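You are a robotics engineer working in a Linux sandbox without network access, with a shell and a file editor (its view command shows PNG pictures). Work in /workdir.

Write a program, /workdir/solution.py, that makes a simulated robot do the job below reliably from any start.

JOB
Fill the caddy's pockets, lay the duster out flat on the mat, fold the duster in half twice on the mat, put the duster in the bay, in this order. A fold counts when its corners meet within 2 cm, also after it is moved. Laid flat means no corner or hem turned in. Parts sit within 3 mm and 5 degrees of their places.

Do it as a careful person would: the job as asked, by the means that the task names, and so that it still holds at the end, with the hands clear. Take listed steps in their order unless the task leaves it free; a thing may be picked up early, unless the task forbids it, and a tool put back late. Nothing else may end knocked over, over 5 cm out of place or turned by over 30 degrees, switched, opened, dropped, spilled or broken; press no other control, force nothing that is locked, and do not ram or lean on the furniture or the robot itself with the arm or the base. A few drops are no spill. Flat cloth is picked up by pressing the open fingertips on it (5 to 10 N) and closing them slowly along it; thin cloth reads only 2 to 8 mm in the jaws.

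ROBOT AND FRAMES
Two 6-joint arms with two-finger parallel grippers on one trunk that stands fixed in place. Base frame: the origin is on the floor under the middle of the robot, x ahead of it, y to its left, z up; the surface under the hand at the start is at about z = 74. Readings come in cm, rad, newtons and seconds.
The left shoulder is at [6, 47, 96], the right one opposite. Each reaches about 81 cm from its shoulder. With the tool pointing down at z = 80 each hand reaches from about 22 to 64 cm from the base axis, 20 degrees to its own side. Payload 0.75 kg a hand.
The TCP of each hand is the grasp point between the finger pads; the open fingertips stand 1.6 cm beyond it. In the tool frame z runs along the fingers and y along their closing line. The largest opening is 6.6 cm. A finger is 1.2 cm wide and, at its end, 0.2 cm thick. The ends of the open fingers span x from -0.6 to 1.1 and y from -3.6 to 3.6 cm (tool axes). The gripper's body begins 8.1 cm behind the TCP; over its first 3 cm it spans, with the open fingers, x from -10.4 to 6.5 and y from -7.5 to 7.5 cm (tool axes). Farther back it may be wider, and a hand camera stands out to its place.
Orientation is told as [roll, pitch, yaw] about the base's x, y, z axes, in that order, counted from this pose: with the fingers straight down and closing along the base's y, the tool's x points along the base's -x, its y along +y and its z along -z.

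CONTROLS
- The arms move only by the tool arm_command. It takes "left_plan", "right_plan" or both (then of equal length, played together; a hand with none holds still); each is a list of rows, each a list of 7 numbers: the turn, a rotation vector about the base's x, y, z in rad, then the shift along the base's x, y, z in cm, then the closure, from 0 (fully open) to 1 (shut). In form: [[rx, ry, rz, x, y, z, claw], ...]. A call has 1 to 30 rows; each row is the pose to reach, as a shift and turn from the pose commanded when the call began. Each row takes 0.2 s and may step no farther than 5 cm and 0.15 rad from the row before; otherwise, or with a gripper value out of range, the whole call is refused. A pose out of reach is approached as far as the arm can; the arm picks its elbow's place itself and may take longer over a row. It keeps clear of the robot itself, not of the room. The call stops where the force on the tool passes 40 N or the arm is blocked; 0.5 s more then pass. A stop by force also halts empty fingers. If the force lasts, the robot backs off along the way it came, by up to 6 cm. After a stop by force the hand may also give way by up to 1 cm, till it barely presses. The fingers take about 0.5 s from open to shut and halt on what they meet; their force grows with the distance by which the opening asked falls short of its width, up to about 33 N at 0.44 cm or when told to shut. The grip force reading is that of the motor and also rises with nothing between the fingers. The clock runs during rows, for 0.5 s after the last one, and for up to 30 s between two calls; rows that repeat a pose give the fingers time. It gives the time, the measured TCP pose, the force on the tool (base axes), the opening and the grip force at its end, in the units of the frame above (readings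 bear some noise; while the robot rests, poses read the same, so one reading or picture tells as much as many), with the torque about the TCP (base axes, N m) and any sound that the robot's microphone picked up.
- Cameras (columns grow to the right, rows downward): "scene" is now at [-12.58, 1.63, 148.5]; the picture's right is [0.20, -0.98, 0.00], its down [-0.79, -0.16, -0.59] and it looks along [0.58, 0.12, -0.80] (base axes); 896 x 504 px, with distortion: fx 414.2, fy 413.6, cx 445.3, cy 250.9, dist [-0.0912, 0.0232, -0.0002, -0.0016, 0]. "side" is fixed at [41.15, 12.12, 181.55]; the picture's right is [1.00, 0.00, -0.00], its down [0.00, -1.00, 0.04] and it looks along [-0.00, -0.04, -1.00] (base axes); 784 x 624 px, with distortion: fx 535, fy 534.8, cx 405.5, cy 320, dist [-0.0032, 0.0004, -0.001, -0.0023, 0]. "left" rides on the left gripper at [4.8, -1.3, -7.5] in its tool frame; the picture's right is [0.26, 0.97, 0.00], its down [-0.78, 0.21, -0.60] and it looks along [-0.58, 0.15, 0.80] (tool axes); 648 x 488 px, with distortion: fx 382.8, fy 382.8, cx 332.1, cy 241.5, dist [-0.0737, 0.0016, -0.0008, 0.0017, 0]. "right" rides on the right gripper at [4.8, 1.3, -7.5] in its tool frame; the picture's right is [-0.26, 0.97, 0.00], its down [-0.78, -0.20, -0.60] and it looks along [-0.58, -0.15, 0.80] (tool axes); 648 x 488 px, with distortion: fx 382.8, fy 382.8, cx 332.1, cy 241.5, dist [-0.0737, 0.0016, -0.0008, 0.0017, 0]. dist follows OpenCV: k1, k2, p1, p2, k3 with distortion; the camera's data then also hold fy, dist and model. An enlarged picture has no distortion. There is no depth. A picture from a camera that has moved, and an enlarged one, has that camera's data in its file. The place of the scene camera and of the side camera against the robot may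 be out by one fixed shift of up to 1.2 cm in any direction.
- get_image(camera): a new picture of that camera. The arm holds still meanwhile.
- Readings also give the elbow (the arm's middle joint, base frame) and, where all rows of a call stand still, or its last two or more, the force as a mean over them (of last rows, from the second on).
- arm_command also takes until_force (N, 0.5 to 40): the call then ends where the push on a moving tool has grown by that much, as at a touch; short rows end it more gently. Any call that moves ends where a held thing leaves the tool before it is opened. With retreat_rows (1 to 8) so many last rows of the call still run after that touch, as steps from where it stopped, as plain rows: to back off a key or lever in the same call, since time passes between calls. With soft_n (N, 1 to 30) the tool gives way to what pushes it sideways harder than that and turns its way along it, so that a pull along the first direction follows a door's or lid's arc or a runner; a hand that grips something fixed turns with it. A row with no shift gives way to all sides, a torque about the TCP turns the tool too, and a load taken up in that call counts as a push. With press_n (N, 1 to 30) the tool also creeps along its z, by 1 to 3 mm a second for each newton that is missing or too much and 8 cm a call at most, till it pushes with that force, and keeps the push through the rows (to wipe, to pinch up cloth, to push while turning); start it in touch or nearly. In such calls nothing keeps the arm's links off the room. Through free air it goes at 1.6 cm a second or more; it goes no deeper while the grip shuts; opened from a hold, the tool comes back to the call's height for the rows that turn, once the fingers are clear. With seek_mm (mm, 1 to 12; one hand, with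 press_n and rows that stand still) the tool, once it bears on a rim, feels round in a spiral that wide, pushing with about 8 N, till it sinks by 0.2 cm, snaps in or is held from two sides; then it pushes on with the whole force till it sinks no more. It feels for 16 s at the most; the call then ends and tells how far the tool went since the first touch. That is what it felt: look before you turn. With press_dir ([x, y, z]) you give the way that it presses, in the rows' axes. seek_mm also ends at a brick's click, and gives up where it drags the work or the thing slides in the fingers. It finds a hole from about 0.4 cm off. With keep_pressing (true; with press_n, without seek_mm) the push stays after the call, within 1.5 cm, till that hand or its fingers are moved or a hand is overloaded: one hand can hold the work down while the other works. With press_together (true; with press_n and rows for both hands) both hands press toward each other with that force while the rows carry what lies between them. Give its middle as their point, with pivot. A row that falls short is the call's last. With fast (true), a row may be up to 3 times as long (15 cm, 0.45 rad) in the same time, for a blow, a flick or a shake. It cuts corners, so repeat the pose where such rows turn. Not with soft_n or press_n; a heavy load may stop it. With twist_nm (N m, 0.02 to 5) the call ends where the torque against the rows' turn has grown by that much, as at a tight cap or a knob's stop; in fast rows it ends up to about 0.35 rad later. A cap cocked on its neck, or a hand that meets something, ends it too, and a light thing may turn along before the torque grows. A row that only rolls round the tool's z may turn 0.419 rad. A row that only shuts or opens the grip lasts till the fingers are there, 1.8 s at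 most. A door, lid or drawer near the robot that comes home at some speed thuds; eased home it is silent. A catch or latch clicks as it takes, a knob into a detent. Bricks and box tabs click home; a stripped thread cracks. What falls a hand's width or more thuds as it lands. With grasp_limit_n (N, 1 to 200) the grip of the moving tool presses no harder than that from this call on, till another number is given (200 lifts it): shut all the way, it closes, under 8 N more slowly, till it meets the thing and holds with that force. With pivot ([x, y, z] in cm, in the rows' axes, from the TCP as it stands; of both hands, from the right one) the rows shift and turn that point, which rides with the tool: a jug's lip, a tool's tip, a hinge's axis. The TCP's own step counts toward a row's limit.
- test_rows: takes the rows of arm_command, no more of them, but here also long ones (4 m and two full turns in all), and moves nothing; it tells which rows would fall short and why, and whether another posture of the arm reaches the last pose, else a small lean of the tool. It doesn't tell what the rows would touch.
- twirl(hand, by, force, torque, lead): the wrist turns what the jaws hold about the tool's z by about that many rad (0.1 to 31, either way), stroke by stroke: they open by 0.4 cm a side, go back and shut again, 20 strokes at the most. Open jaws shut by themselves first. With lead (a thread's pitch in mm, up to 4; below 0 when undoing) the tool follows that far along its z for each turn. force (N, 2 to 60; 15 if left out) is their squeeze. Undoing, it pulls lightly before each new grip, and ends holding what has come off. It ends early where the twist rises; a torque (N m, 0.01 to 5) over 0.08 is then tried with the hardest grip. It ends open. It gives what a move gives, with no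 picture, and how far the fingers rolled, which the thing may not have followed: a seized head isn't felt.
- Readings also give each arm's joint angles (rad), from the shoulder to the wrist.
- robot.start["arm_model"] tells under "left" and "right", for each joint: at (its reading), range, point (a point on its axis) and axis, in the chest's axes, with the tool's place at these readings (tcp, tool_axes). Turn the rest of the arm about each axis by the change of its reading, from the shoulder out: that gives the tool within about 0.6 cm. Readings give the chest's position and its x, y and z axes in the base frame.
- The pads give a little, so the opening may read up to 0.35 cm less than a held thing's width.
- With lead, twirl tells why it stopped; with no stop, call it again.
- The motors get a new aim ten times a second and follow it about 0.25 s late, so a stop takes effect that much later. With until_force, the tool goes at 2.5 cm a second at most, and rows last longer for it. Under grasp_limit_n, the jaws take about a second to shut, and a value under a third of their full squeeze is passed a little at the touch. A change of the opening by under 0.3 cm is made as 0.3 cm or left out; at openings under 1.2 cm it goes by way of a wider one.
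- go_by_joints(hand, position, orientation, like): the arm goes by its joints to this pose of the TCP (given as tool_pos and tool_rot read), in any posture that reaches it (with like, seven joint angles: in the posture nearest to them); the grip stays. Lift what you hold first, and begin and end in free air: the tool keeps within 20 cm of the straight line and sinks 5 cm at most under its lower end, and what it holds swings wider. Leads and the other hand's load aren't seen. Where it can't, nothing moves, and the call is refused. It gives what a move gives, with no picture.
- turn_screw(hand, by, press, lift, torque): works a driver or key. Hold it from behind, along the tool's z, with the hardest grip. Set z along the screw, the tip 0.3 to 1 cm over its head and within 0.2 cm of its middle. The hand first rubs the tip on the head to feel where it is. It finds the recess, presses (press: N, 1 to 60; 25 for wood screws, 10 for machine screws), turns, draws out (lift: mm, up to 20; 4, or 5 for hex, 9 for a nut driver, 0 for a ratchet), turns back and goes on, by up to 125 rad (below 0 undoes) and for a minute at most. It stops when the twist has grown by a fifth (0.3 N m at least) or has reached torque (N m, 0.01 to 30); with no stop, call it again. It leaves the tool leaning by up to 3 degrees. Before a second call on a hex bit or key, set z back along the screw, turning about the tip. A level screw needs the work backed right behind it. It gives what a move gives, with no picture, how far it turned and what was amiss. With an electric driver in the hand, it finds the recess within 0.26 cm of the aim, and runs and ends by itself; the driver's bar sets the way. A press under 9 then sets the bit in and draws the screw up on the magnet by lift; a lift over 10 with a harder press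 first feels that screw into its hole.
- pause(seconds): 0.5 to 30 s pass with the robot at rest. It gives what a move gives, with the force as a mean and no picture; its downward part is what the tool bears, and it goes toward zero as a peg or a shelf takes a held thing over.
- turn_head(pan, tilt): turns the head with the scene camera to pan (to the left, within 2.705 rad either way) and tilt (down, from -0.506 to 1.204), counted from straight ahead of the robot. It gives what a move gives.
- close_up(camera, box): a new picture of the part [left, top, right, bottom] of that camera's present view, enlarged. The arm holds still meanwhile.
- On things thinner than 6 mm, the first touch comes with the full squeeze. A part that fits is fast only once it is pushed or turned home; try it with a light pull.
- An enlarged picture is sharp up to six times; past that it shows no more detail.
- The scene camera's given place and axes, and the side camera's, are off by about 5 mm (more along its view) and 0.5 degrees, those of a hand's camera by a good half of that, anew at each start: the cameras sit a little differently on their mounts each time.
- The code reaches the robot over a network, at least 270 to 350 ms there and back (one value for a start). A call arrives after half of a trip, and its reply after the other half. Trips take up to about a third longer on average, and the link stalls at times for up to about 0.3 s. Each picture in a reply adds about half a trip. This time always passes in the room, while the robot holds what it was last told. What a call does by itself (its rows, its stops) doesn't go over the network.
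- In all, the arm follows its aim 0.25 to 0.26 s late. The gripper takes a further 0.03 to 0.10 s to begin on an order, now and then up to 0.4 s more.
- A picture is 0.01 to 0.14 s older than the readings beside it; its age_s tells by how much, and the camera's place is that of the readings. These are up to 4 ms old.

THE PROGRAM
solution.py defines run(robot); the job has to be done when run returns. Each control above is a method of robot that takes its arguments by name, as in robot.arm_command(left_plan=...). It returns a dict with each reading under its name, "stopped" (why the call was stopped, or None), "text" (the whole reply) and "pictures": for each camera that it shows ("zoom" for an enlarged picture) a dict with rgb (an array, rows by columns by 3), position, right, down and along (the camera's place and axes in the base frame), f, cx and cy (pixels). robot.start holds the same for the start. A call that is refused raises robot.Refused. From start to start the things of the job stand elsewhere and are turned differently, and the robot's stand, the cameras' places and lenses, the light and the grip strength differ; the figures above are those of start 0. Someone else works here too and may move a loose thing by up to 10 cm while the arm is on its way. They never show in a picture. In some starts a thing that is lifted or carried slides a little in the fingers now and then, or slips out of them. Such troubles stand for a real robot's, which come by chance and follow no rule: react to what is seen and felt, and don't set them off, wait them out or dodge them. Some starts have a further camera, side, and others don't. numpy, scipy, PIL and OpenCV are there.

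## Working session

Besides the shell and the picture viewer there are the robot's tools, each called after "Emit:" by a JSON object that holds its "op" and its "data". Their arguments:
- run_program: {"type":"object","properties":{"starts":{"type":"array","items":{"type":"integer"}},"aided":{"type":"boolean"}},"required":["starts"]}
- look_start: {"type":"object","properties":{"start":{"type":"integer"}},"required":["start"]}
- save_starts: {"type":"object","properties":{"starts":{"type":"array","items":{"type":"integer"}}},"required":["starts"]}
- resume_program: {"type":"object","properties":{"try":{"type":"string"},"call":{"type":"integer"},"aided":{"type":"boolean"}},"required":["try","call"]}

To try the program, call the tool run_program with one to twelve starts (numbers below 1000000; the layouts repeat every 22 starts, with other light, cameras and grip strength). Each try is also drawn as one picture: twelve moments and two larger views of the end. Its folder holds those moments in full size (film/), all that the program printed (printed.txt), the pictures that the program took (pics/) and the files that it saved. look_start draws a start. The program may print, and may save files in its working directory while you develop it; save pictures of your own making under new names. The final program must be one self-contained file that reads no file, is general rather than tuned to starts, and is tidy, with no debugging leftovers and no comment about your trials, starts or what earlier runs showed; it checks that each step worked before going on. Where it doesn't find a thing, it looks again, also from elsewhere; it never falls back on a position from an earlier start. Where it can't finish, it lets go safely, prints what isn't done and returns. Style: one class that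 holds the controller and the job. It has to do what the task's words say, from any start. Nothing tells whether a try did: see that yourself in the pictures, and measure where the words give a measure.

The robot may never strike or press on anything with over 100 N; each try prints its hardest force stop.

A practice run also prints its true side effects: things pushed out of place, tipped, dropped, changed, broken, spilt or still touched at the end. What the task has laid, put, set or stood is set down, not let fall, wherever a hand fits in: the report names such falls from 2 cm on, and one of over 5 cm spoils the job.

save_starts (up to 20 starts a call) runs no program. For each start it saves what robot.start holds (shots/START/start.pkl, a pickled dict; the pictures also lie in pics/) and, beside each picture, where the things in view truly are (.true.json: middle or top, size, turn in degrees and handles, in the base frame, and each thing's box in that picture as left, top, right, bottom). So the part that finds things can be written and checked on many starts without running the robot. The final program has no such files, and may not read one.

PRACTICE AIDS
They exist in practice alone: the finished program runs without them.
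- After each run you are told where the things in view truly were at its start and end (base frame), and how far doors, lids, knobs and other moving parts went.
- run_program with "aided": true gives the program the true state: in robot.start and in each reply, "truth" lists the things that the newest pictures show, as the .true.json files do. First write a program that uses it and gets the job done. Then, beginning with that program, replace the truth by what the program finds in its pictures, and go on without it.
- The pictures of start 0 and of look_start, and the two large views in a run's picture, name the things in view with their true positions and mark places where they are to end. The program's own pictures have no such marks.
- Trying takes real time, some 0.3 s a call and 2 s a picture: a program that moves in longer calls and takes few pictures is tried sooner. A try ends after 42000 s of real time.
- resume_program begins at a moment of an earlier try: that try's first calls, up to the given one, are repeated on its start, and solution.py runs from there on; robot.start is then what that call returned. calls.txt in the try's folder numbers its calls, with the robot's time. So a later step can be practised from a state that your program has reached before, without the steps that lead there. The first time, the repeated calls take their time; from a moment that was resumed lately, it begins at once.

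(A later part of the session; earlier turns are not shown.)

```bash
cd /workdir; ls; ls src dev; wc -l src/*.py dev/u2.py dev/g1.py; cat solution.py
```

```text
cache
dev
pics
runs
shots
solution.py
src
start0
v
dev:
__pycache__
all.py
b_044.py
build.py
byv.py
cal.pkl
cl.py
cl2.py
cl3.py
corner.py
crep.py
dbg.py
ear.py
ed.py
f1tab.py
f_044.py
f_052.py
f_078.py
f_089.py
f_old.py
fake.py
full.py
g1.py
job.py
job_050.py
job_052.py
last.py
lib.py
mk.py
multi.py
nf.py
pa.py
pick.py
pk.py
ps.py
pv.py
q1.py
q10.py
q11.py
q2.py
q3.py
q4.py
q5.py
q6.py
q7.py
q8.py
q9.py
r1.py
r10.py
r2.py
r3.py
r4.py
r5.py
r6.py
r7.py
r8.py
r9.py
rep.py
sel.py
sf.py
sheet.py
show.sh
smoke.py
src_093
src_095
st2.py
states.py
t1.py
t10.py
t11.py
t12.py
t13.py
t14.py
t15.py
t16.py
t17.py
t18.py
t19.py
t2.py
t20.py
t21.py
t22.py
t23.py
t24.py
t25.py
t26.py
t27.py
t28.py
t29.py
t3.py
t30.py
t31.py
t32.py
t4.py
t40.py
t41.py
t5.py
t6.py
t7.py
t8.py
t9.py
tipdata.py
u1.py
u2.py
v1.py
v2.py
vis0.py
w1.py
w2.py
w3.py
w4.py
w5.py
w6.py
w7.py
w8.py
w9.py
x1.py
x2.py
x3.py
x4.py
y1.py
z1.py
z2.py
z3.py
z4.py

src:
a_geom.py
b_cloth.py
c_parts.py
d_ctrl.py
e_caddy.py
f_duster.py
   398 src/a_geom.py
   210 src/b_cloth.py
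   324 src/c_parts.py
   214 src/d_ctrl.py
   319 src/e_caddy.py
   630 src/f_duster.py
    75 dev/u2.py
    35 dev/g1.py
  2205 total
import sys; sys.path.insert(0,'/workdir/dev')
from g1 import *
run=guarded(G,main)
```

```bash
cd /workdir; cat src/f_duster.py
```

```text
    # ------------------------------------------------------------ handling cloth

    def tip(self, hand):
        place, axes = self.pose(hand)
        return place + tip_offset(axes)

    def is_clear(self, place, axes, gap):
        """Whether the gripper keeps off the table, the robot's deck and the back of the bench."""
        points = body(place, axes, gap)
        x, height = points[:, 0], points[:, 2] - TABLE
        base = min(norm(points[:, :2] - arm.shoulder[:2]).min() for arm in self.arms.values())
        return not (np.any(height[16:] < 0.7) or np.any((x < 18.3) & (height < 9.5)) or base < 11.8
                    or np.any((x > self.mat.centre[0] + 22 + 0.3 * height) & (height < 28)))

    def stance(self, hand, spot, yaw, lean=0.0, gap=4.5, roll=0.0):
        """A pose with the fingertips at the spot, leaning as near to the given angle as can be."""
        blocks = [block for block in self.blocks() if block[2] > FLOOR]
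        for tried in sorted(np.arange(-0.5, 0.78, 0.06), key=lambda angle: abs(angle - lean)):
            pose = tip_pose(spot, tool_axes(yaw, tried, roll))
            if reaches(self.arms[hand], *pose) and self.is_clear(*pose, gap) and clearance(body(*pose, gap), blocks) > 0.8:
                return pose
        return None

    def reaching(self, hand, spot, height, axes, ahead=(1.0, 0.0)):
        """A pose with the fingertips at the spot. As far as need be, they tip ahead or away from the shoulder."""
        spot = at_height(spot, height)
        out = unit((spot - self.arms[hand].shoulder)[:2])
        twist = wrap(heading(out) - heading(-across(axes[:2, 1])))
        for short, (tip, tilt, share) in product(np.arange(0, 30, 1.5), WAYS_TO_REACH):
            tipped = turn(level(-tilt * across(out))) @ turn(level(-tip * across(ahead))) @ about_z(share * twist) @ axes
            pose = tip_pose(spot - level(short * out), tipped)
            if reaches(self.arms[hand], *pose) and self.is_clear(*pose, 0.0):
                return pose
        return self.goal(hand)

    def carry(self, paths, speed=14.0, **options):
        """Lead the fingertips through waypoints (spot, height, axes)."""
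        return self.travel({hand: [self.reaching(hand, *point) for point in path] for hand, path in paths.items()},
                           speed=speed, **options)

    def lay_down(self, paths, speed=14.0):
        """Carry the fingertips down through waypoints, making up on the way for how high they really are."""
        for points in zip(*paths.values()):
            poses = {hand: self.reaching(hand, *point) for hand, point in zip(paths, points)}
            self.travel({hand: [(place + (self.goal(hand)[0] - self.pose(hand)[0]) * UP, axes)]
                         for hand, (place, axes) in poses.items()}, speed=speed)

    def correct(self, poses, deeper=0.0):
        """Add what the tools lack of these poses to their command."""
        paths = {}
        for hand, (place, axes) in poses.items():
            now, goal = self.pose(hand), self.goal(hand)
            paths[hand] = [(goal[0] + place - now[0] - deeper * UP, axes @ now[1].T @ goal[1])]
        self.travel(paths, speed=6, rest=1)

    def come_down(self, poses, gap, clear=8.0):
        """Bring open fingers over these poses, and gently down into them."""
        paths = {}
        for hand, (place, axes) in poses.items():
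            start = self.goal(hand)[0]
            paths[hand] = [(np.r_[start[:2], max(start[2], place[2] + clear)],), (place + clear * UP, axes, gap),
                           (place + 1.5 * UP,)]
        self.travel(paths, rest=1)
        self.correct(poses, -0.6)
        self.correct(poses)

    def gather(self, slides, stride=0.65, lead=0, **options):
        """Shut the fingers slowly along the cloth, while each hand slides as given, so many rows ahead of them."""
        paths = {}
        for hand, slide in slides.items():
            place, gap = self.goal(hand)[0], self.gap[hand]
            steps = [gap] * (4 if options else 1) + list(np.arange(gap - stride, 1.58, -stride)) + [1.3, 0.55, 0.0]
            paths[hand] = [(place + slide * (1 - later / gap), None, step)
                           for step, later in zip(steps, steps[lead:] + [0.0] * lead)]
        if not self.travel(paths, **options):
            self.travel({hand: [(None, None, 0.0)] for hand in slides}, rest=2)

    def holds_cloth(self, hand):
        return self.opening(hand) > 0.08

    def take_up(self, hands):
        """Raise a pinch a little, and grip anew where the fingers have jammed short of full force."""
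        low = {hand: self.pose(hand)[0] for hand in hands}
        self.travel({hand: [(self.goal(hand)[0] + 2.8 * UP,)] for hand in hands}, speed=8, rest=1)
        for hand in hands:
            self.aim[hand][0][2] = self.reading(hand)[0][2] + 0.7
        for _ in range(3):
            weak = [hand for hand in hands if self.holds_cloth(hand) and self.state[hand + "_grasp_force"] < 12]
            if not weak:
                break
            self.travel({hand: [(low[hand] + 0.3 * UP,), (), (None, None, 1.3), (None, None, 0.0), self.goal(hand)]
                         for hand in weak}, rest=1)

    def pinch(self, poses, gap=4.5, inward=None):
        """Press the open fingertips on the cloth and pinch it up. True if every hand has it.

        Of two hands, each keeps its inner finger still, so that they don't pull against one another.
        A hand that comes up empty tries again, harder, and a little nearer to the inward point.
        """
        middle, empty = np.mean([place for place, _ in poses.values()], 0), dict(poses)
        for force in (4, 7, 9):
            self.come_down(empty, gap)
            self.gather({hand: level(axes[:, 1]) * (axes[:, 1] @ unit(level(middle - place))) * (gap / 2 - 0.1)
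                         for hand, (place, axes) in empty.items()}, **pressing(force))
            self.take_up(empty)
            empty = {hand: (place if inward is None else place + level(unit(inward - place[:2])), axes)
                     for hand, (place, axes) in empty.items() if not self.holds_cloth(hand)}
            if not empty:
                break
        return all(map(self.holds_cloth, poses))

    def straddle(self, poses, gap=5.0, clear=6.0):
        """Shut the fingers on what stands up between them, without pressing on the cloth below."""
        self.come_down(poses, gap, clear)
        self.gather({hand: 0.0 for hand in poses})
        self.take_up(poses)

    def lift_off(self, *hands):
        """Take hands that have been pressing straight up from where they have got to."""
        for hand in hands:
            self.aim[hand] = self.reading(hand)
        self.park(*hands)

    def draw_along(self, hand, spot, shift, floor=0.0):
        """Press the shut fingers on the cloth and draw it along as it lies. False if that is out of reach."""
        shoulder = self.arms[hand].shoulder[:2]
        farthest = max((spot, spot + shift), key=lambda point: norm(point - shoulder))
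        pose = self.stance(hand, at_height(farthest, floor + 0.4), heading(farthest - shoulder), gap=0.0)
        if pose is None:
            return False
        self.come_down({hand: (pose[0] + level(spot - farthest), pose[1])}, 0.0, 5.0)
        self.travel({hand: [(), (), (), (self.goal(hand)[0] + level(shift + 0.4 * unit(shift)),)]},
                    speed=7, rest=1, **pressing(3))
        self.lift_off(hand)
        return True

    def swivel(self, start, end, angle):
        """Press the open fingers on folded cloth and turn it as it lies, while they go from start to end."""
        hand = min(SIDE, key=lambda hand: norm(np.array([start, end]) - self.arms[hand].shoulder[:2]).max())
        out = start - self.arms[hand].shoulder[:2]
        nearer = np.clip(norm(out) - 55.8, 0, 3) * unit(out)
        start, end = start - nearer, end - about_z(angle)[:2, :2] @ nearer
        self.come_down({hand: tip_pose(at_height(start, 0.4), tool_axes(heading(out) - angle / 2))}, WIDE_GAP, 5.0)
        place, axes = self.goal(hand)
        path = [(place + level(part * (end - start)), about_z(part * angle) @ axes) for part in np.linspace(0.25, 1, 4)]
        self.travel({hand: [(), (), (), *path]}, speed=5, rest=1, **pressing(3))
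        self.lift_off(hand)

    def quarter_turn(self, shape, way, centre):
        """Turn folded cloth by a quarter, to the left if the way is 1, and bring it to this centre. Its new shape."""
        angle = way * np.pi / 2 - shape.yaw
        for _ in range(5):
            step, yaw = np.clip(1.12 * angle, -1, 1), shape.yaw
            self.swivel(shape.centre, centre, step)
            shape = self.see_shape()
            if shape is None:
                break
            angle -= 0.7 * step + wrap(shape.yaw - yaw - 0.7 * step, np.pi / 2)
            if abs(angle) < 0.2 and norm(shape.centre - centre) < 2.2:
                return shape
        return None

    def smooth_out(self, sweeps, further=0.0):
        """Set pinches down and open the fingers along the cloth, so that it lies flat again."""
        self.correct({hand: (self.pose(hand)[0] + (TABLE + 0.15 - self.tip(hand)[2]) * UP, self.pose(hand)[1])
                      for hand in sweeps}, 0.3)
        self.travel({hand: [(self.goal(hand)[0] + level(sweep), None, 4.5)] for hand, sweep in sweeps.items()}, rows=4, rest=1)
        if further:
            self.travel({hand: [(self.goal(hand)[0] + [0, further * SIDE[hand], 0],)] for hand in sweeps}, speed=6, rest=1)
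        self.park(*sweeps)

    def put_back(self, *hands):
        self.smooth_out({hand: np.zeros(2) for hand in hands})

    def let_go(self, hands, sweep):
        """Open the fingers and draw them out of a crease, tipping it over."""
        paths = {}
        for hand in hands:
            place = self.goal(hand)[0]
            paths[hand] = [(None, None, 2.0), (place + 1.3 * UP,), (place + np.r_[sweep, 1.8], None, 3.0),
                           (place + np.r_[1.2 * sweep, 7],)]
        self.travel(paths, speed=8)
        self.park(*hands)

    # ------------------------------------------------------------ opening the duster

    def see_duster(self):
        """The duster's outline and shape from an enlarged picture, looking round for it if need be."""
        bench, region = square(self.mat.centre, [25, 62]), square(self.work_centre(False), [25, 30])
        for _ in range(3):
            duster = find_duster(self.scene(at_height(region, 0.0)), bench)
            if duster and duster.whole:
                break
            duster = find_duster(self.scene(), bench)
            if duster:
                region = square(duster.centre, 27)
            else:
                self.park(*SIDE)
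        for hand, aside in product(SIDE, (10, 30)):
            if duster is None:
                view = self.look_down(hand, self.work_centre(False) + [0, aside * SIDE[hand]])
                duster = view and find_duster(view, bench)
        return duster

    def work_centre(self, on_mat=True):
        """The place for the open duster that both arms reach best: wholly on the mat, or anywhere near it."""
        room = np.full(2, MAT_HALF - CLOTH / 2 - 1.5) if on_mat else np.array([5.5, 14.0])
        return np.clip([43.5, 0.0], self.mat.centre - room, self.mat.centre + room)

    def pinch_near(self, hand, duster, tip, yaw, lean=0.0, within=1.5, room=0.95):
        """The best pinch at a tip of the outline, with both fingertips this far on the cloth, and its cost."""
        offsets = np.mgrid[-7:7.1:0.35, -7:7.1:0.35].reshape(2, -1).T
        middles = tip.spot + offsets[depth_in(duster.outline, tip.spot + offsets) > room + 0.3]
        parallax = np.clip(4 * tip.rough - 0.6, 0, 1.5) * unit(tip.spot - duster.view.place[:2])
        options = []
        for change in np.linspace(-within, within, 13):
            ends = square([0, 0], [0.6, 2.1], yaw + change)
            depth = depth_in(duster.outline, middles + np.vstack([ends, ends + parallax])[:, None]).min(0)
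            costs = norm(middles - tip.spot) + 6 * np.maximum(room - depth, 0)
            if len(costs):
                options.append((costs.min() + 3 * abs(change) / (1 + within), middles[costs.argmin()], yaw + change))
        for cost, middle, facing in sorted(options, key=lambda option: option[0]):
            pose = self.stance(hand, at_height(middle, 0.3), facing, lean)
            if pose:
                return Bag(pose=pose, cost=cost)
        return None

    def pinch_pair(self, duster, tips, **options):
        """Pinches for both hands at two tips, or None. They close along their line if there is room for it."""
        line = np.pi / 2 + wrap(heading(tips[LEFT].spot - tips[RIGHT].spot) - np.pi / 2)
        if abs(line - np.pi / 2) > 1.9:
            return None
        for facing, lean in ((False, 0.0), (True, 0.3), (True, 0.7)):
            grips = {hand: self.pinch_near(hand, duster, tips[hand], line - np.pi * ((hand == LEFT) if facing else 0.5),
                                           lean, **options) for hand in SIDE}
            if all(grips.values()):
                left, right = (grip.pose for grip in grips.values())
                if cdist(body(*left, 4.5), body(*right, 4.5)).min() > 3 and (facing or norm(left[0] - right[0]) > 21):
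                    return Bag(poses={LEFT: left, RIGHT: right}, facing=facing, costs=[grip.cost for grip in grips.values()])
        return None

    def hem_pinches(self, duster, shape):
        """Pinches on the near hem of a duster that is mostly open, just in from its corners, or None."""
        if duster.area < 0.76 * CLOTH ** 2 or shape.skew > 0.35 or shape.sides[1] < CLOTH - 3:
            return None
        tips = {}
        for hand, corner in ((LEFT, 1), (RIGHT, 2)):
            along = unit(shape.corners[3 - corner] - shape.corners[corner])
            axes = np.array([along, SIDE[hand] * across(along)])
            near = duster.outline[norm(duster.outline - shape.corners[corner]) < shape.blunt[corner] + 3]
            tips[hand] = Bag(spot=((near @ axes.T).min(0) + [3.3, 1.1]) @ axes, rough=0.0)
        return self.pinch_pair(duster, tips, within=0.4, room=0.3)

    def best_pair(self, duster, tips, whim):
        """The best two-handed pass that the arms can make, or None. With some whim it isn't always the same."""
        pairs = [(pair_merit(duster, a, b) + whim * self.dice.random(), a, b)
                 for a, b in permutations(tips, 2) if norm(a.spot - b.spot) > 14]
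        best = None
        for merit, a, b in sorted(pairs, key=lambda pair: -pair[0])[:24]:
            hold = self.pinch_pair(duster, {LEFT: a, RIGHT: b}) if best is None or merit > best.merit else None
            if hold:
                hold.merit = merit - 0.02 * sum(max(cost - 3.5, 0) for cost in hold.costs)
                hold.way = np.sign((duster.centre - a.spot) @ across(a.spot - b.spot))
                if best is None or hold.merit > best.merit:
                    best = hold
< truncated lines 267-343 >
...(SIDE, (1, -1)):
            yaw, shoulder = heading(side * across(inward)), self.arms[hand].shoulder[:2]
            pose, twist = self.stance(hand, at_height(spot, 0.45), yaw, gap=5.0), abs(wrap(yaw - heading(spot - shoulder)))
            if pose and twist < 2.2:
                options.append((twist + 3 * abs(pose[1][2, 0]) + 0.05 * norm(spot + 12 * inward - shoulder), hand, pose))
        if not options:
            return False
        _, hand, pose = min(options, key=itemgetter(0))
        self.straddle({hand: pose})
        if not self.holds_cloth(hand):
            self.park(hand)
            return True
        for stroke in (((2, 6), (8, 6), (12, 2), (13, 0.7)), ((9, 5), (3, 4.5), (-0.5, 2), (-0.5, 0.8))):
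            points = [(spot + reach * inward, height, pose[1]) for reach, height in stroke]
            self.carry({hand: points[:-1]}, speed=12)
            self.lay_down({hand: points[-1:]}, 6)
        self.let_go([hand], -1.5 * inward)
        return True

    def tug(self, shape):
        """Draw out a pleat that shortens one side of an otherwise open duster. False if there is none."""
        side = int(shape.sides.argmin())
        lack, ends = CLOTH - shape.sides[side], [side, (side + 1) % 4]
        if not 0.8 < lack < 5.5 or np.sort(shape.sides)[1] < CLOTH - 1.3 or shape.blunt.max() > 1.5:
            return False
        short, other = sorted(ends, key=lambda corner: norm(shape.corners[corner] - shape.corners[corner - 2]))
        spot = shape.corners[short] + 2.8 * bisector(shape, short)
        shift = (lack + 0.3) * unit(shape.corners[short] - shape.corners[other])
        return self.draw_along(LEFT if spot[1] > 0 else RIGHT, spot, shift)

    def open_further(self, duster, passes):
        """One pass toward a flat duster, chosen by how it lies and by the passes before it. Its kind.

        A corner or hem that is tucked under stays so until the duster has been turned over.
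        """
        shape, kinds = duster.shape, [kind for kind, _ in passes]
        corner = standing_corner(duster, shape)
        if corner is not None and "bend" not in kinds[-1:] and self.bend_back(shape, corner):
            return "bend"
        if "tug" not in kinds[-2:] and self.tug(shape):
            return "tug"
        circling = len(kinds) >= 9 and "rough" not in kinds[-9:]
        hold = None if circling or self.laid is None else self.hem_pinches(duster, shape)
        if hold:
            trailing = cdist(shape.corners, np.linspace(*self.laid, 20)).min(1) > 15
            spreads = [kind for kind in kinds if kind not in ("bend", "tug")]
            tucked = np.any(shape.blunt[trailing] > 1.15) and spreads[-1:] != ["turn"]
            turning = tucked or spreads[-2:] == ["hem", "hem"]
            self.spread(duster, hold, 1 if turning else -1, not turning)
            return "turn" if turning else "hem"
        areas = [area for _, area in passes[-3:]]
        stuck = len(areas) == 3 and duster.area < min(areas[0] + 20, 0.7 * CLOTH ** 2) and "trail" not in kinds[-3:]
        tips = outline_tips(duster, self.laid)
        hold = None if stuck or self.laid is None else self.best_pair(duster, tips, 0.1 * min(kinds[-3:].count("rough"), 2))
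        if hold:
            self.spread(duster, hold, hold.way, False)
            return "rough"
        single = self.best_single(duster, tips)
        if single:
            self.trail(duster, *single)
        return "trail"

    def draw_onto_mat(self, shape):
        """Draw the flat duster to its place by a spot near its leading hem, chosen so that it ends square."""
        rim = square([0, 0], CLOTH / 2 - 2.3)
        options = []
        for home in np.linspace(rim, np.roll(rim, -1, 0), 6, endpoint=False).reshape(-1, 2):
            arm = about_z(shape.yaw)[:2, :2] @ home
            shift = self.work_centre() + home - shape.centre - arm
            yaw = shape.yaw + across(arm) @ shift / (arm @ arm + 125 + norm(shift) * norm(arm) / 2)
            options.append((10 * abs(yaw) - 3 * unit(arm) @ unit(shift), shape.centre + arm, shift))
        return any(self.draw_along(LEFT if spot[1] + shift[1] / 2 > 0 else RIGHT, spot, shift)
                   for _, spot, shift in sorted(options, key=itemgetter(0))[:6])

    def lay_flat(self):
        """Open the duster pass by pass till it lies flat on the mat. The pinches for its first fold, or None."""
        passes, draws = [], 0
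        while self.time_spent() < 1:
            duster = self.see_duster()
            if duster is None:
                return None
            if is_flat(duster.shape):
                poses = self.first_fold_pinches(duster.shape)
                if poses:
                    return poses
                draws += 1
                if draws % 4 and self.draw_onto_mat(duster.shape):
                    continue
            passes.append((self.open_further(duster, passes), duster.area))
        return None

    def time_spent(self):
        return (time.monotonic() - self.began) / TIME_LIMIT

    # ------------------------------------------------------------ folding

    def is_on_mat(self, shape, over=0.5):
        return bool(np.abs((shape.corners - self.mat.centre) @ about_z(self.mat.yaw)[:2, :2]).max() < MAT_HALF + over)

    def first_fold_pinches(self, shape):
        """Pinches at both ends of the flat duster's middle line, or None if it doesn't lie right."""
        if not self.is_on_mat(shape) or abs(shape.yaw) > 0.35:
            return None
        ends, yaws, ahead = middle_line(shape)
        poses = {hand: self.stance(hand, at_height(ends[hand] + 2.2 * toward(yaws[hand]) + FOLD_AHEAD[hand] * ahead, 0.3),
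                                   yaws[hand], 0.3) for hand in SIDE}
        return poses if all(poses.values()) else None

    def fold_lengthwise(self, poses):
        """Hang the duster from its middle line and lay it down with the crease toward the robot."""
        if not self.pinch(poses):
            self.put_back(*SIDE)
            return
        hold, end = Bag(facing=True), np.array([max(self.mat.centre[0] - 14, 34.0), self.work_centre()[1]])
        self.hang_between(hold, end + [19, 0], 15.5, speed=10, rest=3)
        self.lay_down(self.apart(hold, [(end + [back, 0], height)
                                        for back, height in ((14, 11.5), (8, 9.5), (1.5, 4.5), (0, 3.2), (0, 1.0))]), 10)
        self.let_go(SIDE, np.array([-3.5, 0]))
        self.laid = [end + [0, side * hold.width / 2] for side in (1, -1)]

    def mat_hand(self):
        return LEFT if self.work_centre()[1] > 3 else RIGHT

    def grip_across(self, hand, strip):
        """Take the strip by its middle. True if the hand has both its layers.

        A pinch takes only the upper layer, except at the crease. So a ridge is raised there first;
        it runs across both layers, and the fingers then close on it at the strip's middle.
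        """
        middle, crease = strip.corners.mean(0), strip.corners[1:3].mean(0) + 1.2 * toward(strip.yaw)
        crease = self.stance(hand, at_height(crease, 0.3), strip.yaw, gap=WIDE_GAP)
        ridge = self.stance(hand, at_height(middle, 0.45), strip.yaw)
        if not (crease and ridge and self.pinch({hand: crease}, WIDE_GAP, middle)):
            self.park(hand)
            return False
        self.travel({hand: [(crease[0] + 4 * UP,), (crease[0] + 0.5 * UP,), (None, None, 2.0), (crease[0] + 6 * UP,)]}, speed=7)
        self.straddle({hand: ridge}, 4.5, 5.0)
        if self.opening(hand) < 0.32:
            self.put_back(hand)
            return False
        return True

    def lead(self, hand, end, yaw, points, speed=10):
        """Lead a crease toward the hand's own side, through points (distance before the end, height, roll)."""
        back = -SIDE[hand] * across(toward(yaw))
        self.lay_down({hand: [(end + before * back, height, tool_axes(yaw, 0.0, -SIDE[hand] * roll), back)
                              for before, height, roll in points]}, speed)

    def fold_across(self, hand):
        """Hang the strip from its middle and lay it down with the new crease toward the hand's own side."""
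        start, out = self.tip(hand)[:2], np.array([0, SIDE[hand]])
        end = np.array([max(self.mat.centre[0] - 8.5, 39.0), self.mat.centre[1] + 9 * SIDE[hand]])
        self.carry({hand: [(start, 11.0, self.goal(hand)[1]), (end - 22 * out, 16.0, tool_axes(0.0), -out)]}, speed=10, rest=3)
        self.lead(hand, end, 0.0, ((19, 12.5, 0.18), (7, 8.5, 0.42), (1.5, 3.4, 0.6), (0, 1.2, 0.6)))
        self.let_go([hand], 3.5 * out)
        self.laid = [end + [side * CLOTH / 4, 0] for side in (1, -1)]

    def see_shape(self):
        duster = self.see_duster()
        return duster and duster.shape

    def fold_strip(self, strip):
        """Turn the strip so that both hands reach across it, and fold it in half. False if it couldn't be gripped."""
        shape = self.quarter_turn(strip, -SIDE[self.mat_hand()], self.strip_centre())
        for _ in range(3):
            if not (shape and has_shape(shape, CLOTH - 1, CLOTH / 2, 3.5)):
                break
            self.raise_ridge(shape)
            shape = self.see_shape()
            if shape and self.grip_across(shape):
                self.fold_across()
                return True
            shape = self.see_shape()
        return False

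    def corner_gap(self, packet, turns=0):
        """About how far the corners of the packet lie apart, after it has been turned left by so many quarters."""
        return corner_gap(packet, (turns - (self.mat_hand() == LEFT)) % 4, 1 + turns)

    def is_neat(self, packet, turns=0):
        """Whether the packet's corners meet. As time runs short, a worse packet is better than none."""
        return self.corner_gap(packet, turns) < CORNER_GAP + 8 * max(self.time_spent() - 0.7, 0)

    def fold_twice(self):
        """Lay the duster flat and fold it, beginning anew where a fold goes wrong. The packet's shape, or None."""
        for poses in iter(self.lay_flat, None):
            self.fold_lengthwise(poses)
            strip = self.see_shape()
            if strip and is_strip(strip) and self.is_on_mat(strip) and self.fold_strip(strip):
                packet = self.see_shape()
                if self.is_neat(packet) and self.is_on_mat(packet, 1.5):
                    return packet
        return None

    # ------------------------------------------------------------ stowing

    def bay_centre(self):
        return placed(self.caddy, [BAY_MIDDLE, 0, 0])[:2]

    def scoop(self, packet):
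        """Grip the packet at its last crease: one finger pins it while the other slides in. True with all layers."""
        gap, inward = 4.1, across(toward(packet.yaw))
        pose = self.stance(RIGHT, at_height(packet.corners[2:].mean(0) + 0.75 * inward, 0.4), packet.yaw, gap=gap, roll=0.05)
        if pose is None:
            return False
        self.come_down({RIGHT: pose}, gap, 5.0)
        self.gather({RIGHT: level(gap / 2 * inward)}, 0.5, 1, **pressing(3))
        self.take_up([RIGHT])
        if self.opening(RIGHT) < 0.28:
            self.lay_down({RIGHT: [(self.tip(RIGHT), 1.2, pose[1])]}, 6)
            self.let_go([RIGHT], -2.0 * inward)
            return False
        return True

    def lay_in_bay(self, packet):
        """Lead the packet low over the bench, so that its layers keep together, and into the bay."""
        yaw, start = heading(self.caddy[1][:, 0]), self.tip(RIGHT)[:2]
        end, back = self.bay_centre() + about_z(yaw)[:2, :2] @ [0.6, -5.7], across(toward(yaw))
        self.carry({RIGHT: [(start + [0.2 * (end[0] - start[0]), -3], 4.0, tool_axes(packet.yaw, 0.0, 0.3), back),
                            ([end[0], max(start[1] - 14, end[1] + 25)], 6.0, tool_axes(yaw, 0.0, 0.6), back)]}, speed=10)
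        self.lay_down({RIGHT: [(end + before * back, height, tool_axes(yaw, 0.0, 0.6), back)
                               for before, height in ((20, 7.0), (8, 7.0), (2.5, 4.6), (0, 1.7))]}, 9)
        self.let_go([RIGHT], -2.0 * back)

    def see_in_bay(self):
        """The shape of the duster in the bay as the hand's camera shows it, or None."""
        bay, yaw = self.bay_centre(), heading(self.caddy[1][:, 0])
        view = self.look_down(RIGHT, bay)
        duster = view and find_duster(view, square(bay + toward(yaw), BAY_HALF + 2, yaw), FLOOR + 0.4)
        return duster and duster.shape

    def settle_in_bay(self):
        """The packet's shape if it lies within the bay, else None. One that touches a wall is drawn off it first."""
        for over in (-0.2, 0.2, 0.5):
            packet = self.see_in_bay()
            if self.corner_gap(packet, 1) == np.inf:
                break
            if (np.abs((packet.outline - self.bay_centre()) @ self.caddy[1][:2, :2]) - BAY_HALF).max() < over:
                return packet
            self.draw_along(RIGHT, packet.centre, self.bay_centre() - packet.centre, FLOOR)
        return None

    def stow(self, packet):
        """Turn the packet's last crease toward the caddy and put it in the bay. Its shape there, or None."""
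        packet = self.quarter_turn(packet, 1, np.minimum(self.strip_centre(), [44.0, 6.5]))
        for _ in range(4):
            if self.corner_gap(packet, 1) > 2 * CORNER_GAP and not self.is_neat(packet, 1):
                break
            if self.locate_caddy() and self.scoop(packet):
                self.lay_in_bay(packet)
                return self.settle_in_bay()
            packet = self.see_shape()
        return None

    # ------------------------------------------------------------ the whole job

    def prepare(self):
        """Level the scene camera and calibrate both arms on the mat."""
        self.park(LEFT, RIGHT)
        if not self.find_table():
            return False
        for hand in (RIGHT, LEFT):
            calibrated = self.calibrate(hand)
            self.park(hand)
            if not calibrated:
                return False
        return True

    def work(self):
        """Do the steps in their order. What is left undone, or None."""
        if not self.prepare():
            return "all of the job, as the mat wasn't seen well enough"
        if not self.fill_caddy():
            missing = ", ".join(part.name for part in PARTS if self.caddy is None or not self.is_seated(part))
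            return f"filling the pockets ({missing}), and all the steps with the duster"
        for packet in iter(self.fold_twice, None):
            packet = self.stow(packet)
            if self.is_neat(packet, 1):
                gap = self.corner_gap(packet, 1)
                return f"a neat fold, as the corners seem to lie {gap:.1f} cm apart" if gap > CORNER_GAP else None
        return "laying the duster flat, folding it twice and putting it in the bay"


def run(robot):
    job = CaddyJob(robot)
    undone_steps = job.work()
    job.park(LEFT, RIGHT)
    print(f"Not done: {undone_steps}." if undone_steps else "The job is done.")
```

```bash
cd /workdir; cat dev/u2.py; cat dev/g1.py; cat dev/build.py; cat dev/ed.py; cat dev/t41.py
```

```text
from pa import *
import traceback
seen_strip=job.is_strip; job.is_strip=lambda sh: sh.ok
class U(P3):
    limit=4700; plan={}; far=None; pending=None; on_mat=0
    def time_spent(s): return 0. if time.time()-s.t0<s.limit else 1.
    def corners(s): return s.to_table(s.truth['duster']['own_corners'])
    def spread_of(s): C=s.corners(); return norm(C[:,None]-C[None]).max()
    def err1(s,tag):
        C=s.corners(); E=[C[b]-C[a] for a,b in zip(s.far,s.near)]; s.log[-1]['err']=(tag,s.far,s.near); s.dump(); s.note('ERR',tag,*E,'top %.1f'%(s.truth['duster']['top_z']-74)); return max(norm(e[:2]) for e in E)
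    def err4(s,tag):
        C=s.corners(); o=C[s.order[0]]; s.log[-1]['err']=(tag,s.far,s.near); s.log[-1]['order']=s.order; s.dump()
        s.note('ERR',tag,'max %.1f'%s.spread_of(),'top %.1f'%(s.truth['duster']['top_z']-74),*[(C[k]-o) for k in s.order[1:]])
    def pic(s,tag,c,h=0.):
        s.tag='probe '+tag; s.scene(np.vstack([box(c,15,0.),box(c,11,h+1)])); s.err4(tag); s.tag=None
    def mid(s): return (s.tip(L)+s.tip(R_))[:2]/2
    def call(s,c,**k):
        r=super().call(c,**k)
        if c=='go_by_joints' or 'out of reach' in r['text']: s.note('   REACH',c,[l for l in r['text'].split('\n') if 'reach' in l])
        return r
    def pinch(s,poses,*a,**k):
        ok=super().pinch(poses,*a,**k)
        if not ok: s.note('MISSED')
        return ok
    def open_further(s,d,passes): k=super().open_further(d,passes); s.note('PASS',k); return k
    def draw_onto_mat(s,sh): ok=super().draw_onto_mat(sh); s.note('PASS','draw' if ok else 'nodraw'); return ok
    def fold_lengthwise(s,poses):
        s.note('FOLD1'); C=s.corners(); o=np.argsort(-C[:,0]); s.far=sorted(o[:2],key=lambda k:-C[k,1]); s.near=sorted(o[2:],key=lambda k:-C[k,1])
        a,b=(1,0) if s.mat_hand()==L else (0,1); s.order=[s.far[a],s.near[a],s.near[b],s.far[b]]
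        super().fold_lengthwise(poses); s.pending='fold1'
    def see_shape(s):
        sh=super().see_shape(); tag,s.pending=s.pending,None
        if tag=='fold1':
            e=s.err1(tag); s.note('  strip %.1f'%e,sh and (seen_strip(sh),s.is_on_mat(sh)))
            if sh: sh.ok=e<2.7 and has_shape(sh,CLOTH/2,CLOTH,2.4)
        elif tag: s.err4(tag)
        if tag=='fold2': s.on_mat=s.spread_of(); s.note('  packet est %.1f'%s.corner_gap(sh),sh and s.is_on_mat(sh,1.5))
        return sh
    def is_neat(s,p,turns=0): return p is not None and s.spread_of()<3.6
    def swivel(s,*a): super().swivel(*a); s.pending='turned'
    def raise_ridge(s,sh): s.note('FOLD2',s.mat_hand(),sh.centre,'%.0f'%np.degrees(sh.yaw)); super().raise_ridge(sh); s.pending='ridge'
    def grip_across(s,sh):
        ok=super().grip_across(sh); s.note('  GRIP',ok,[s.opening(h) for h in SIDE]); s.pending='nogrip'
        if ok: s.pic('held',s.mid())
        return ok
    def hang_between(s,hold,c,z,**k):
        super().hang_between(hold,c,z,**k)
        if hold.width<14 and z<16: s.pic('hang',c,12.); s.note('   H',s.tip(R_)[2]-s.corners()[s.order,2],'width %.1f'%hold.width)
    def fold_across(s): super().fold_across(); s.pending='fold2'
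    def scoop(s,p):
        s.note('  before scoop est %.1f'%s.corner_gap(p,1)); ok=super().scoop(p); s.note('SCOOP',ok); s.pic('scoop',p.centre); s.pending='after scoop'; return ok
    def see_in_bay(s):
        s.tag='bay'; d=super().see_in_bay(); s.tag=None; s.err4('bay'); s.pending=None
        if d: s.note('  bay est %.1f'%s.corner_gap(d,1),d.sides,d.blunt,d.centre-s.bay_centre(),'%.0f'%np.degrees(d.yaw),'over %.1f'%(np.abs((d.outline-s.bay_centre())@s.caddy[1][:2,:2])-BAY_HALF).max())
        return d
    def cycle(s):
        for bad in range(3):
            try:
                for p in iter(s.fold_twice,None):
                    ok=s.stow(p) is not None; s.pic('end',s.bay_centre()); s.note('RESULT',ok,'mat %.1f bay %.1f'%(s.on_mat,s.spread_of()))
                break
            except Exception:
                traceback.print_exc(file=s.out); s.out.flush(); s.travel({h:[(None,None,4.)] for h in SIDE}); s.park(*SIDE)
        s.note('END')
def main(j):
    setup(j); ok=j.fill_caddy(); j.note('PARTS',ok)
    if ok: j.cycle()
def stuck(j):
    setup(j); h=L; p,R=np.array([63.9,11.6,102.4]),Rotation.from_euler('xyz',[.606,-.198,-1.784]).as_matrix()@DOWNWARD
    j.move(h,p+[-4,2,0],R); j.note(j.state['left_joint angles'])
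    j.move(h,p+[2,-1,0],R,rest=2); j.note('clipped',j.state['left_joint angles'],j.arms[h].crank); j.shift(h,np.array([-5.,3,0])); j.note('back',j.state['left_joint angles'])
    r=j.call('arm_command',left_plan=[[0,0,0,2.*k,-1.2*k,0,0] for k in range(1,7)]); j.note(r['text'][:200],j.state['left_joint angles']); j.aim[h]=j.reading(h)
    j.park(*SIDE); j.note('parked',j.state['left_joint angles'],j.pose(h)[0])
    j.move(h,p+[-4,2,0],R); r=j.call('go_by_joints',hand=h,position=j.home(h).tolist(),orientation=[0,0,0],like=j.posture[h]); j.note(r['text'][:300],j.state['left_joint angles'])
    j.aim[h]=j.reading(h); v=j.look_down(R_,j.mat.centre+[0,-46]); f=find_caddy(v,j.mat); j.note(f.quality,f.pose[0],j.locate_caddy() and j.caddy[0])
from u2 import *
class G(U):
    def rel(s,tag,pic=None):
        if pic is not None: s.tag='probe '+tag; s.scene(np.vstack([box(pic,13,0.),box(pic,10,5.)])); s.tag=None
        C=s.corners(); o=C[s.order[0]]; s.log[-1]['err']=(tag,s.far,s.near); s.log[-1]['order']=s.order; s.dump()
        f=lambda v:'[%5.1f %5.1f %4.1f]'%tuple(v)
        s.note('ERR %-8s'%tag,'max %.1f'%s.spread_of(),'top %.1f'%(s.truth['duster']['top_z']-74),*[f(C[k]-o) for k in s.order[1:]],'| z %.1f'%(o[2]-74),*['tip '+f(o-s.tip(h))+' r%.2f'%np.arcsin(abs(s.pose(h)[1][2,1])) for h in SIDE if s.tip(h)[2]<92])
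    def here(s): return s.corners().mean(0)[:2]+[-6,-6]
    def drop(s,h,sweep,up=1.3,over=1.8,gap=2.):
        place=s.goal(h)[0]; s.travel({h:[(None,None,gap),(place+up*UP,),(place+np.r_[sweep,over],None,3.),(place+np.r_[1.2*sweep,7],)]},speed=8)
    def back_out(s,h,gap=1.6,run=4.5):
        place,axes=s.goal(h); s.travel({h:[(None,None,gap),(),(place-run*axes[:,2],),(place-run*axes[:,2]+5*UP,)]},speed=8)
    def fold2(s,h,path,release):
        start,out=s.tip(h)[:2],np.array([0,SIDE[h]]); end=np.array([max(s.mat.centre[0]-8.5,39.),s.mat.centre[1]+9*SIDE[h]])
        s.carry({h:[(start,11.,s.goal(h)[1]),(end-22*out,16.,tool_axes(0.),-out)]},speed=10,rest=3); s.rel('hang',end-22*out)
        s.lead(h,end,0.,path[:-1]); s.rel('towed',end-7*out); s.lead(h,end,0.,path[-1:]); s.rel('down',end-7*out)
        release(h); s.park(h); p=s.see_shape(); s.rel('fold2'); return p
    def scoop2(s,p,bite=2.8,out=1.3,roll=.05,force=3,along=0.):
        gap=bite+out; inward=across(toward(p.yaw)); spot=p.corners[2:].mean(0)+(bite-gap/2)*inward+along*toward(p.yaw)
        pose=s.stance(R_,at_height(spot,.4),p.yaw,gap=gap,roll=roll); s.come_down({R_:pose},gap,5.)
        s.gather({R_:level(gap/2*inward)},.5,1,**pressing(force)); s.take_up([R_]); s.note('  scooped',s.opening(R_)); s.rel('scoop',p.centre)
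    def to_bay(s,p,path,release,rolls=(.3,.6)):
        yaw,start=heading(s.caddy[1][:,0]),s.tip(R_)[:2]; end,back=s.bay_centre()+about_z(yaw)[:2,:2]@[.6,-5.7],across(toward(yaw))
        s.carry({R_:[(start+[.2*(end[0]-start[0]),-3],4.,tool_axes(p.yaw,0.,rolls[0]),back),([end[0],max(start[1]-14,end[1]+25)],6.,tool_axes(yaw,0.,rolls[1]),back)]},speed=10)
        s.rel('led',s.here()); s.lead(R_,end,yaw,path,9); s.rel('in bay',s.bay_centre()); release(R_); s.park(R_); s.rel('bay',s.bay_centre())
F0=((19,12.5,.18),(7,8.5,.42),(1.5,3.4,.6),(0,1.2,.6))
F1=((20,12.5,.5),(12,9.5,1.),(3.2,5.5,1.25),(.6,1.3,.85))
def B(r): return [(b,h,r) for b,h in((20,7.),(8,7.),(2.5,4.6),(0,1.7))]
def strip_state(j,f='/workdir/runs/052_start10/s304.pkl'):
    j.restore(f); j.n=0; j.log=[]; j.failures=Counter(); j.began=time.monotonic(); j.posture={h:j.state[h+'_joint angles'] for h in SIDE}; j.pending=None
    j.order=[j.near[1],j.far[1],j.far[0],j.near[0]]; sh=j.see_shape(); j.order=[j.far[1],j.near[1],j.near[0],j.far[0]]; j.rel('strip'); return sh
def main(j):
    sh=strip_state(j); j.note('grip',j.grip_across(R_,sh),j.opening(R_)); j.rel('held',sh.centre); j.save('held.pkl')
    p=j.fold2(R_,F1,lambda h:j.drop(h,np.array([0,-3.5]))); j.save('packet.pkl')
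    j.locate_caddy(); j.scoop2(p); j.to_bay(p,B(.6),lambda h:j.drop(h,np.array([0,-2.])))
import glob
src=''.join(open(f).read() for f in sorted(glob.glob('/workdir/src/[a-z]_*.py')))
open('/workdir/dev/job.py','w').write(src)
def sub(f,a,b,n=1):
    s=open(f).read(); assert s.count(a)==n,(f,a[:60],s.count(a)); open(f,'w').write(s.replace(a,b))
def between(f,a,b,new):
    s=open(f).read(); i=s.index(a); k=s.index(b,i) if b else len(s); open(f,'w').write(s[:i]+new+s[k:])
A,B,C,D,E,F=[f'/workdir/src/{n}.py' for n in('a_geom','b_cloth','c_parts','d_ctrl','e_caddy','f_duster')]
import sys; sys.path.insert(0,'/workdir/dev')
from fake import *
from g1 import *
Fake.Refused=ValueError
j,r,E=fake(G,10,'052_start10',[304]); j.truth=E[304]['truth']; j.locate_caddy=lambda:True
o=j.restore
def rs(f): rb,out=j.robot,j.out; o(f); j.robot=rb; j.out=out
j.restore=rs; j.save=lambda *a:None
main(j); print(open('log.txt').read()[-1500:])
```

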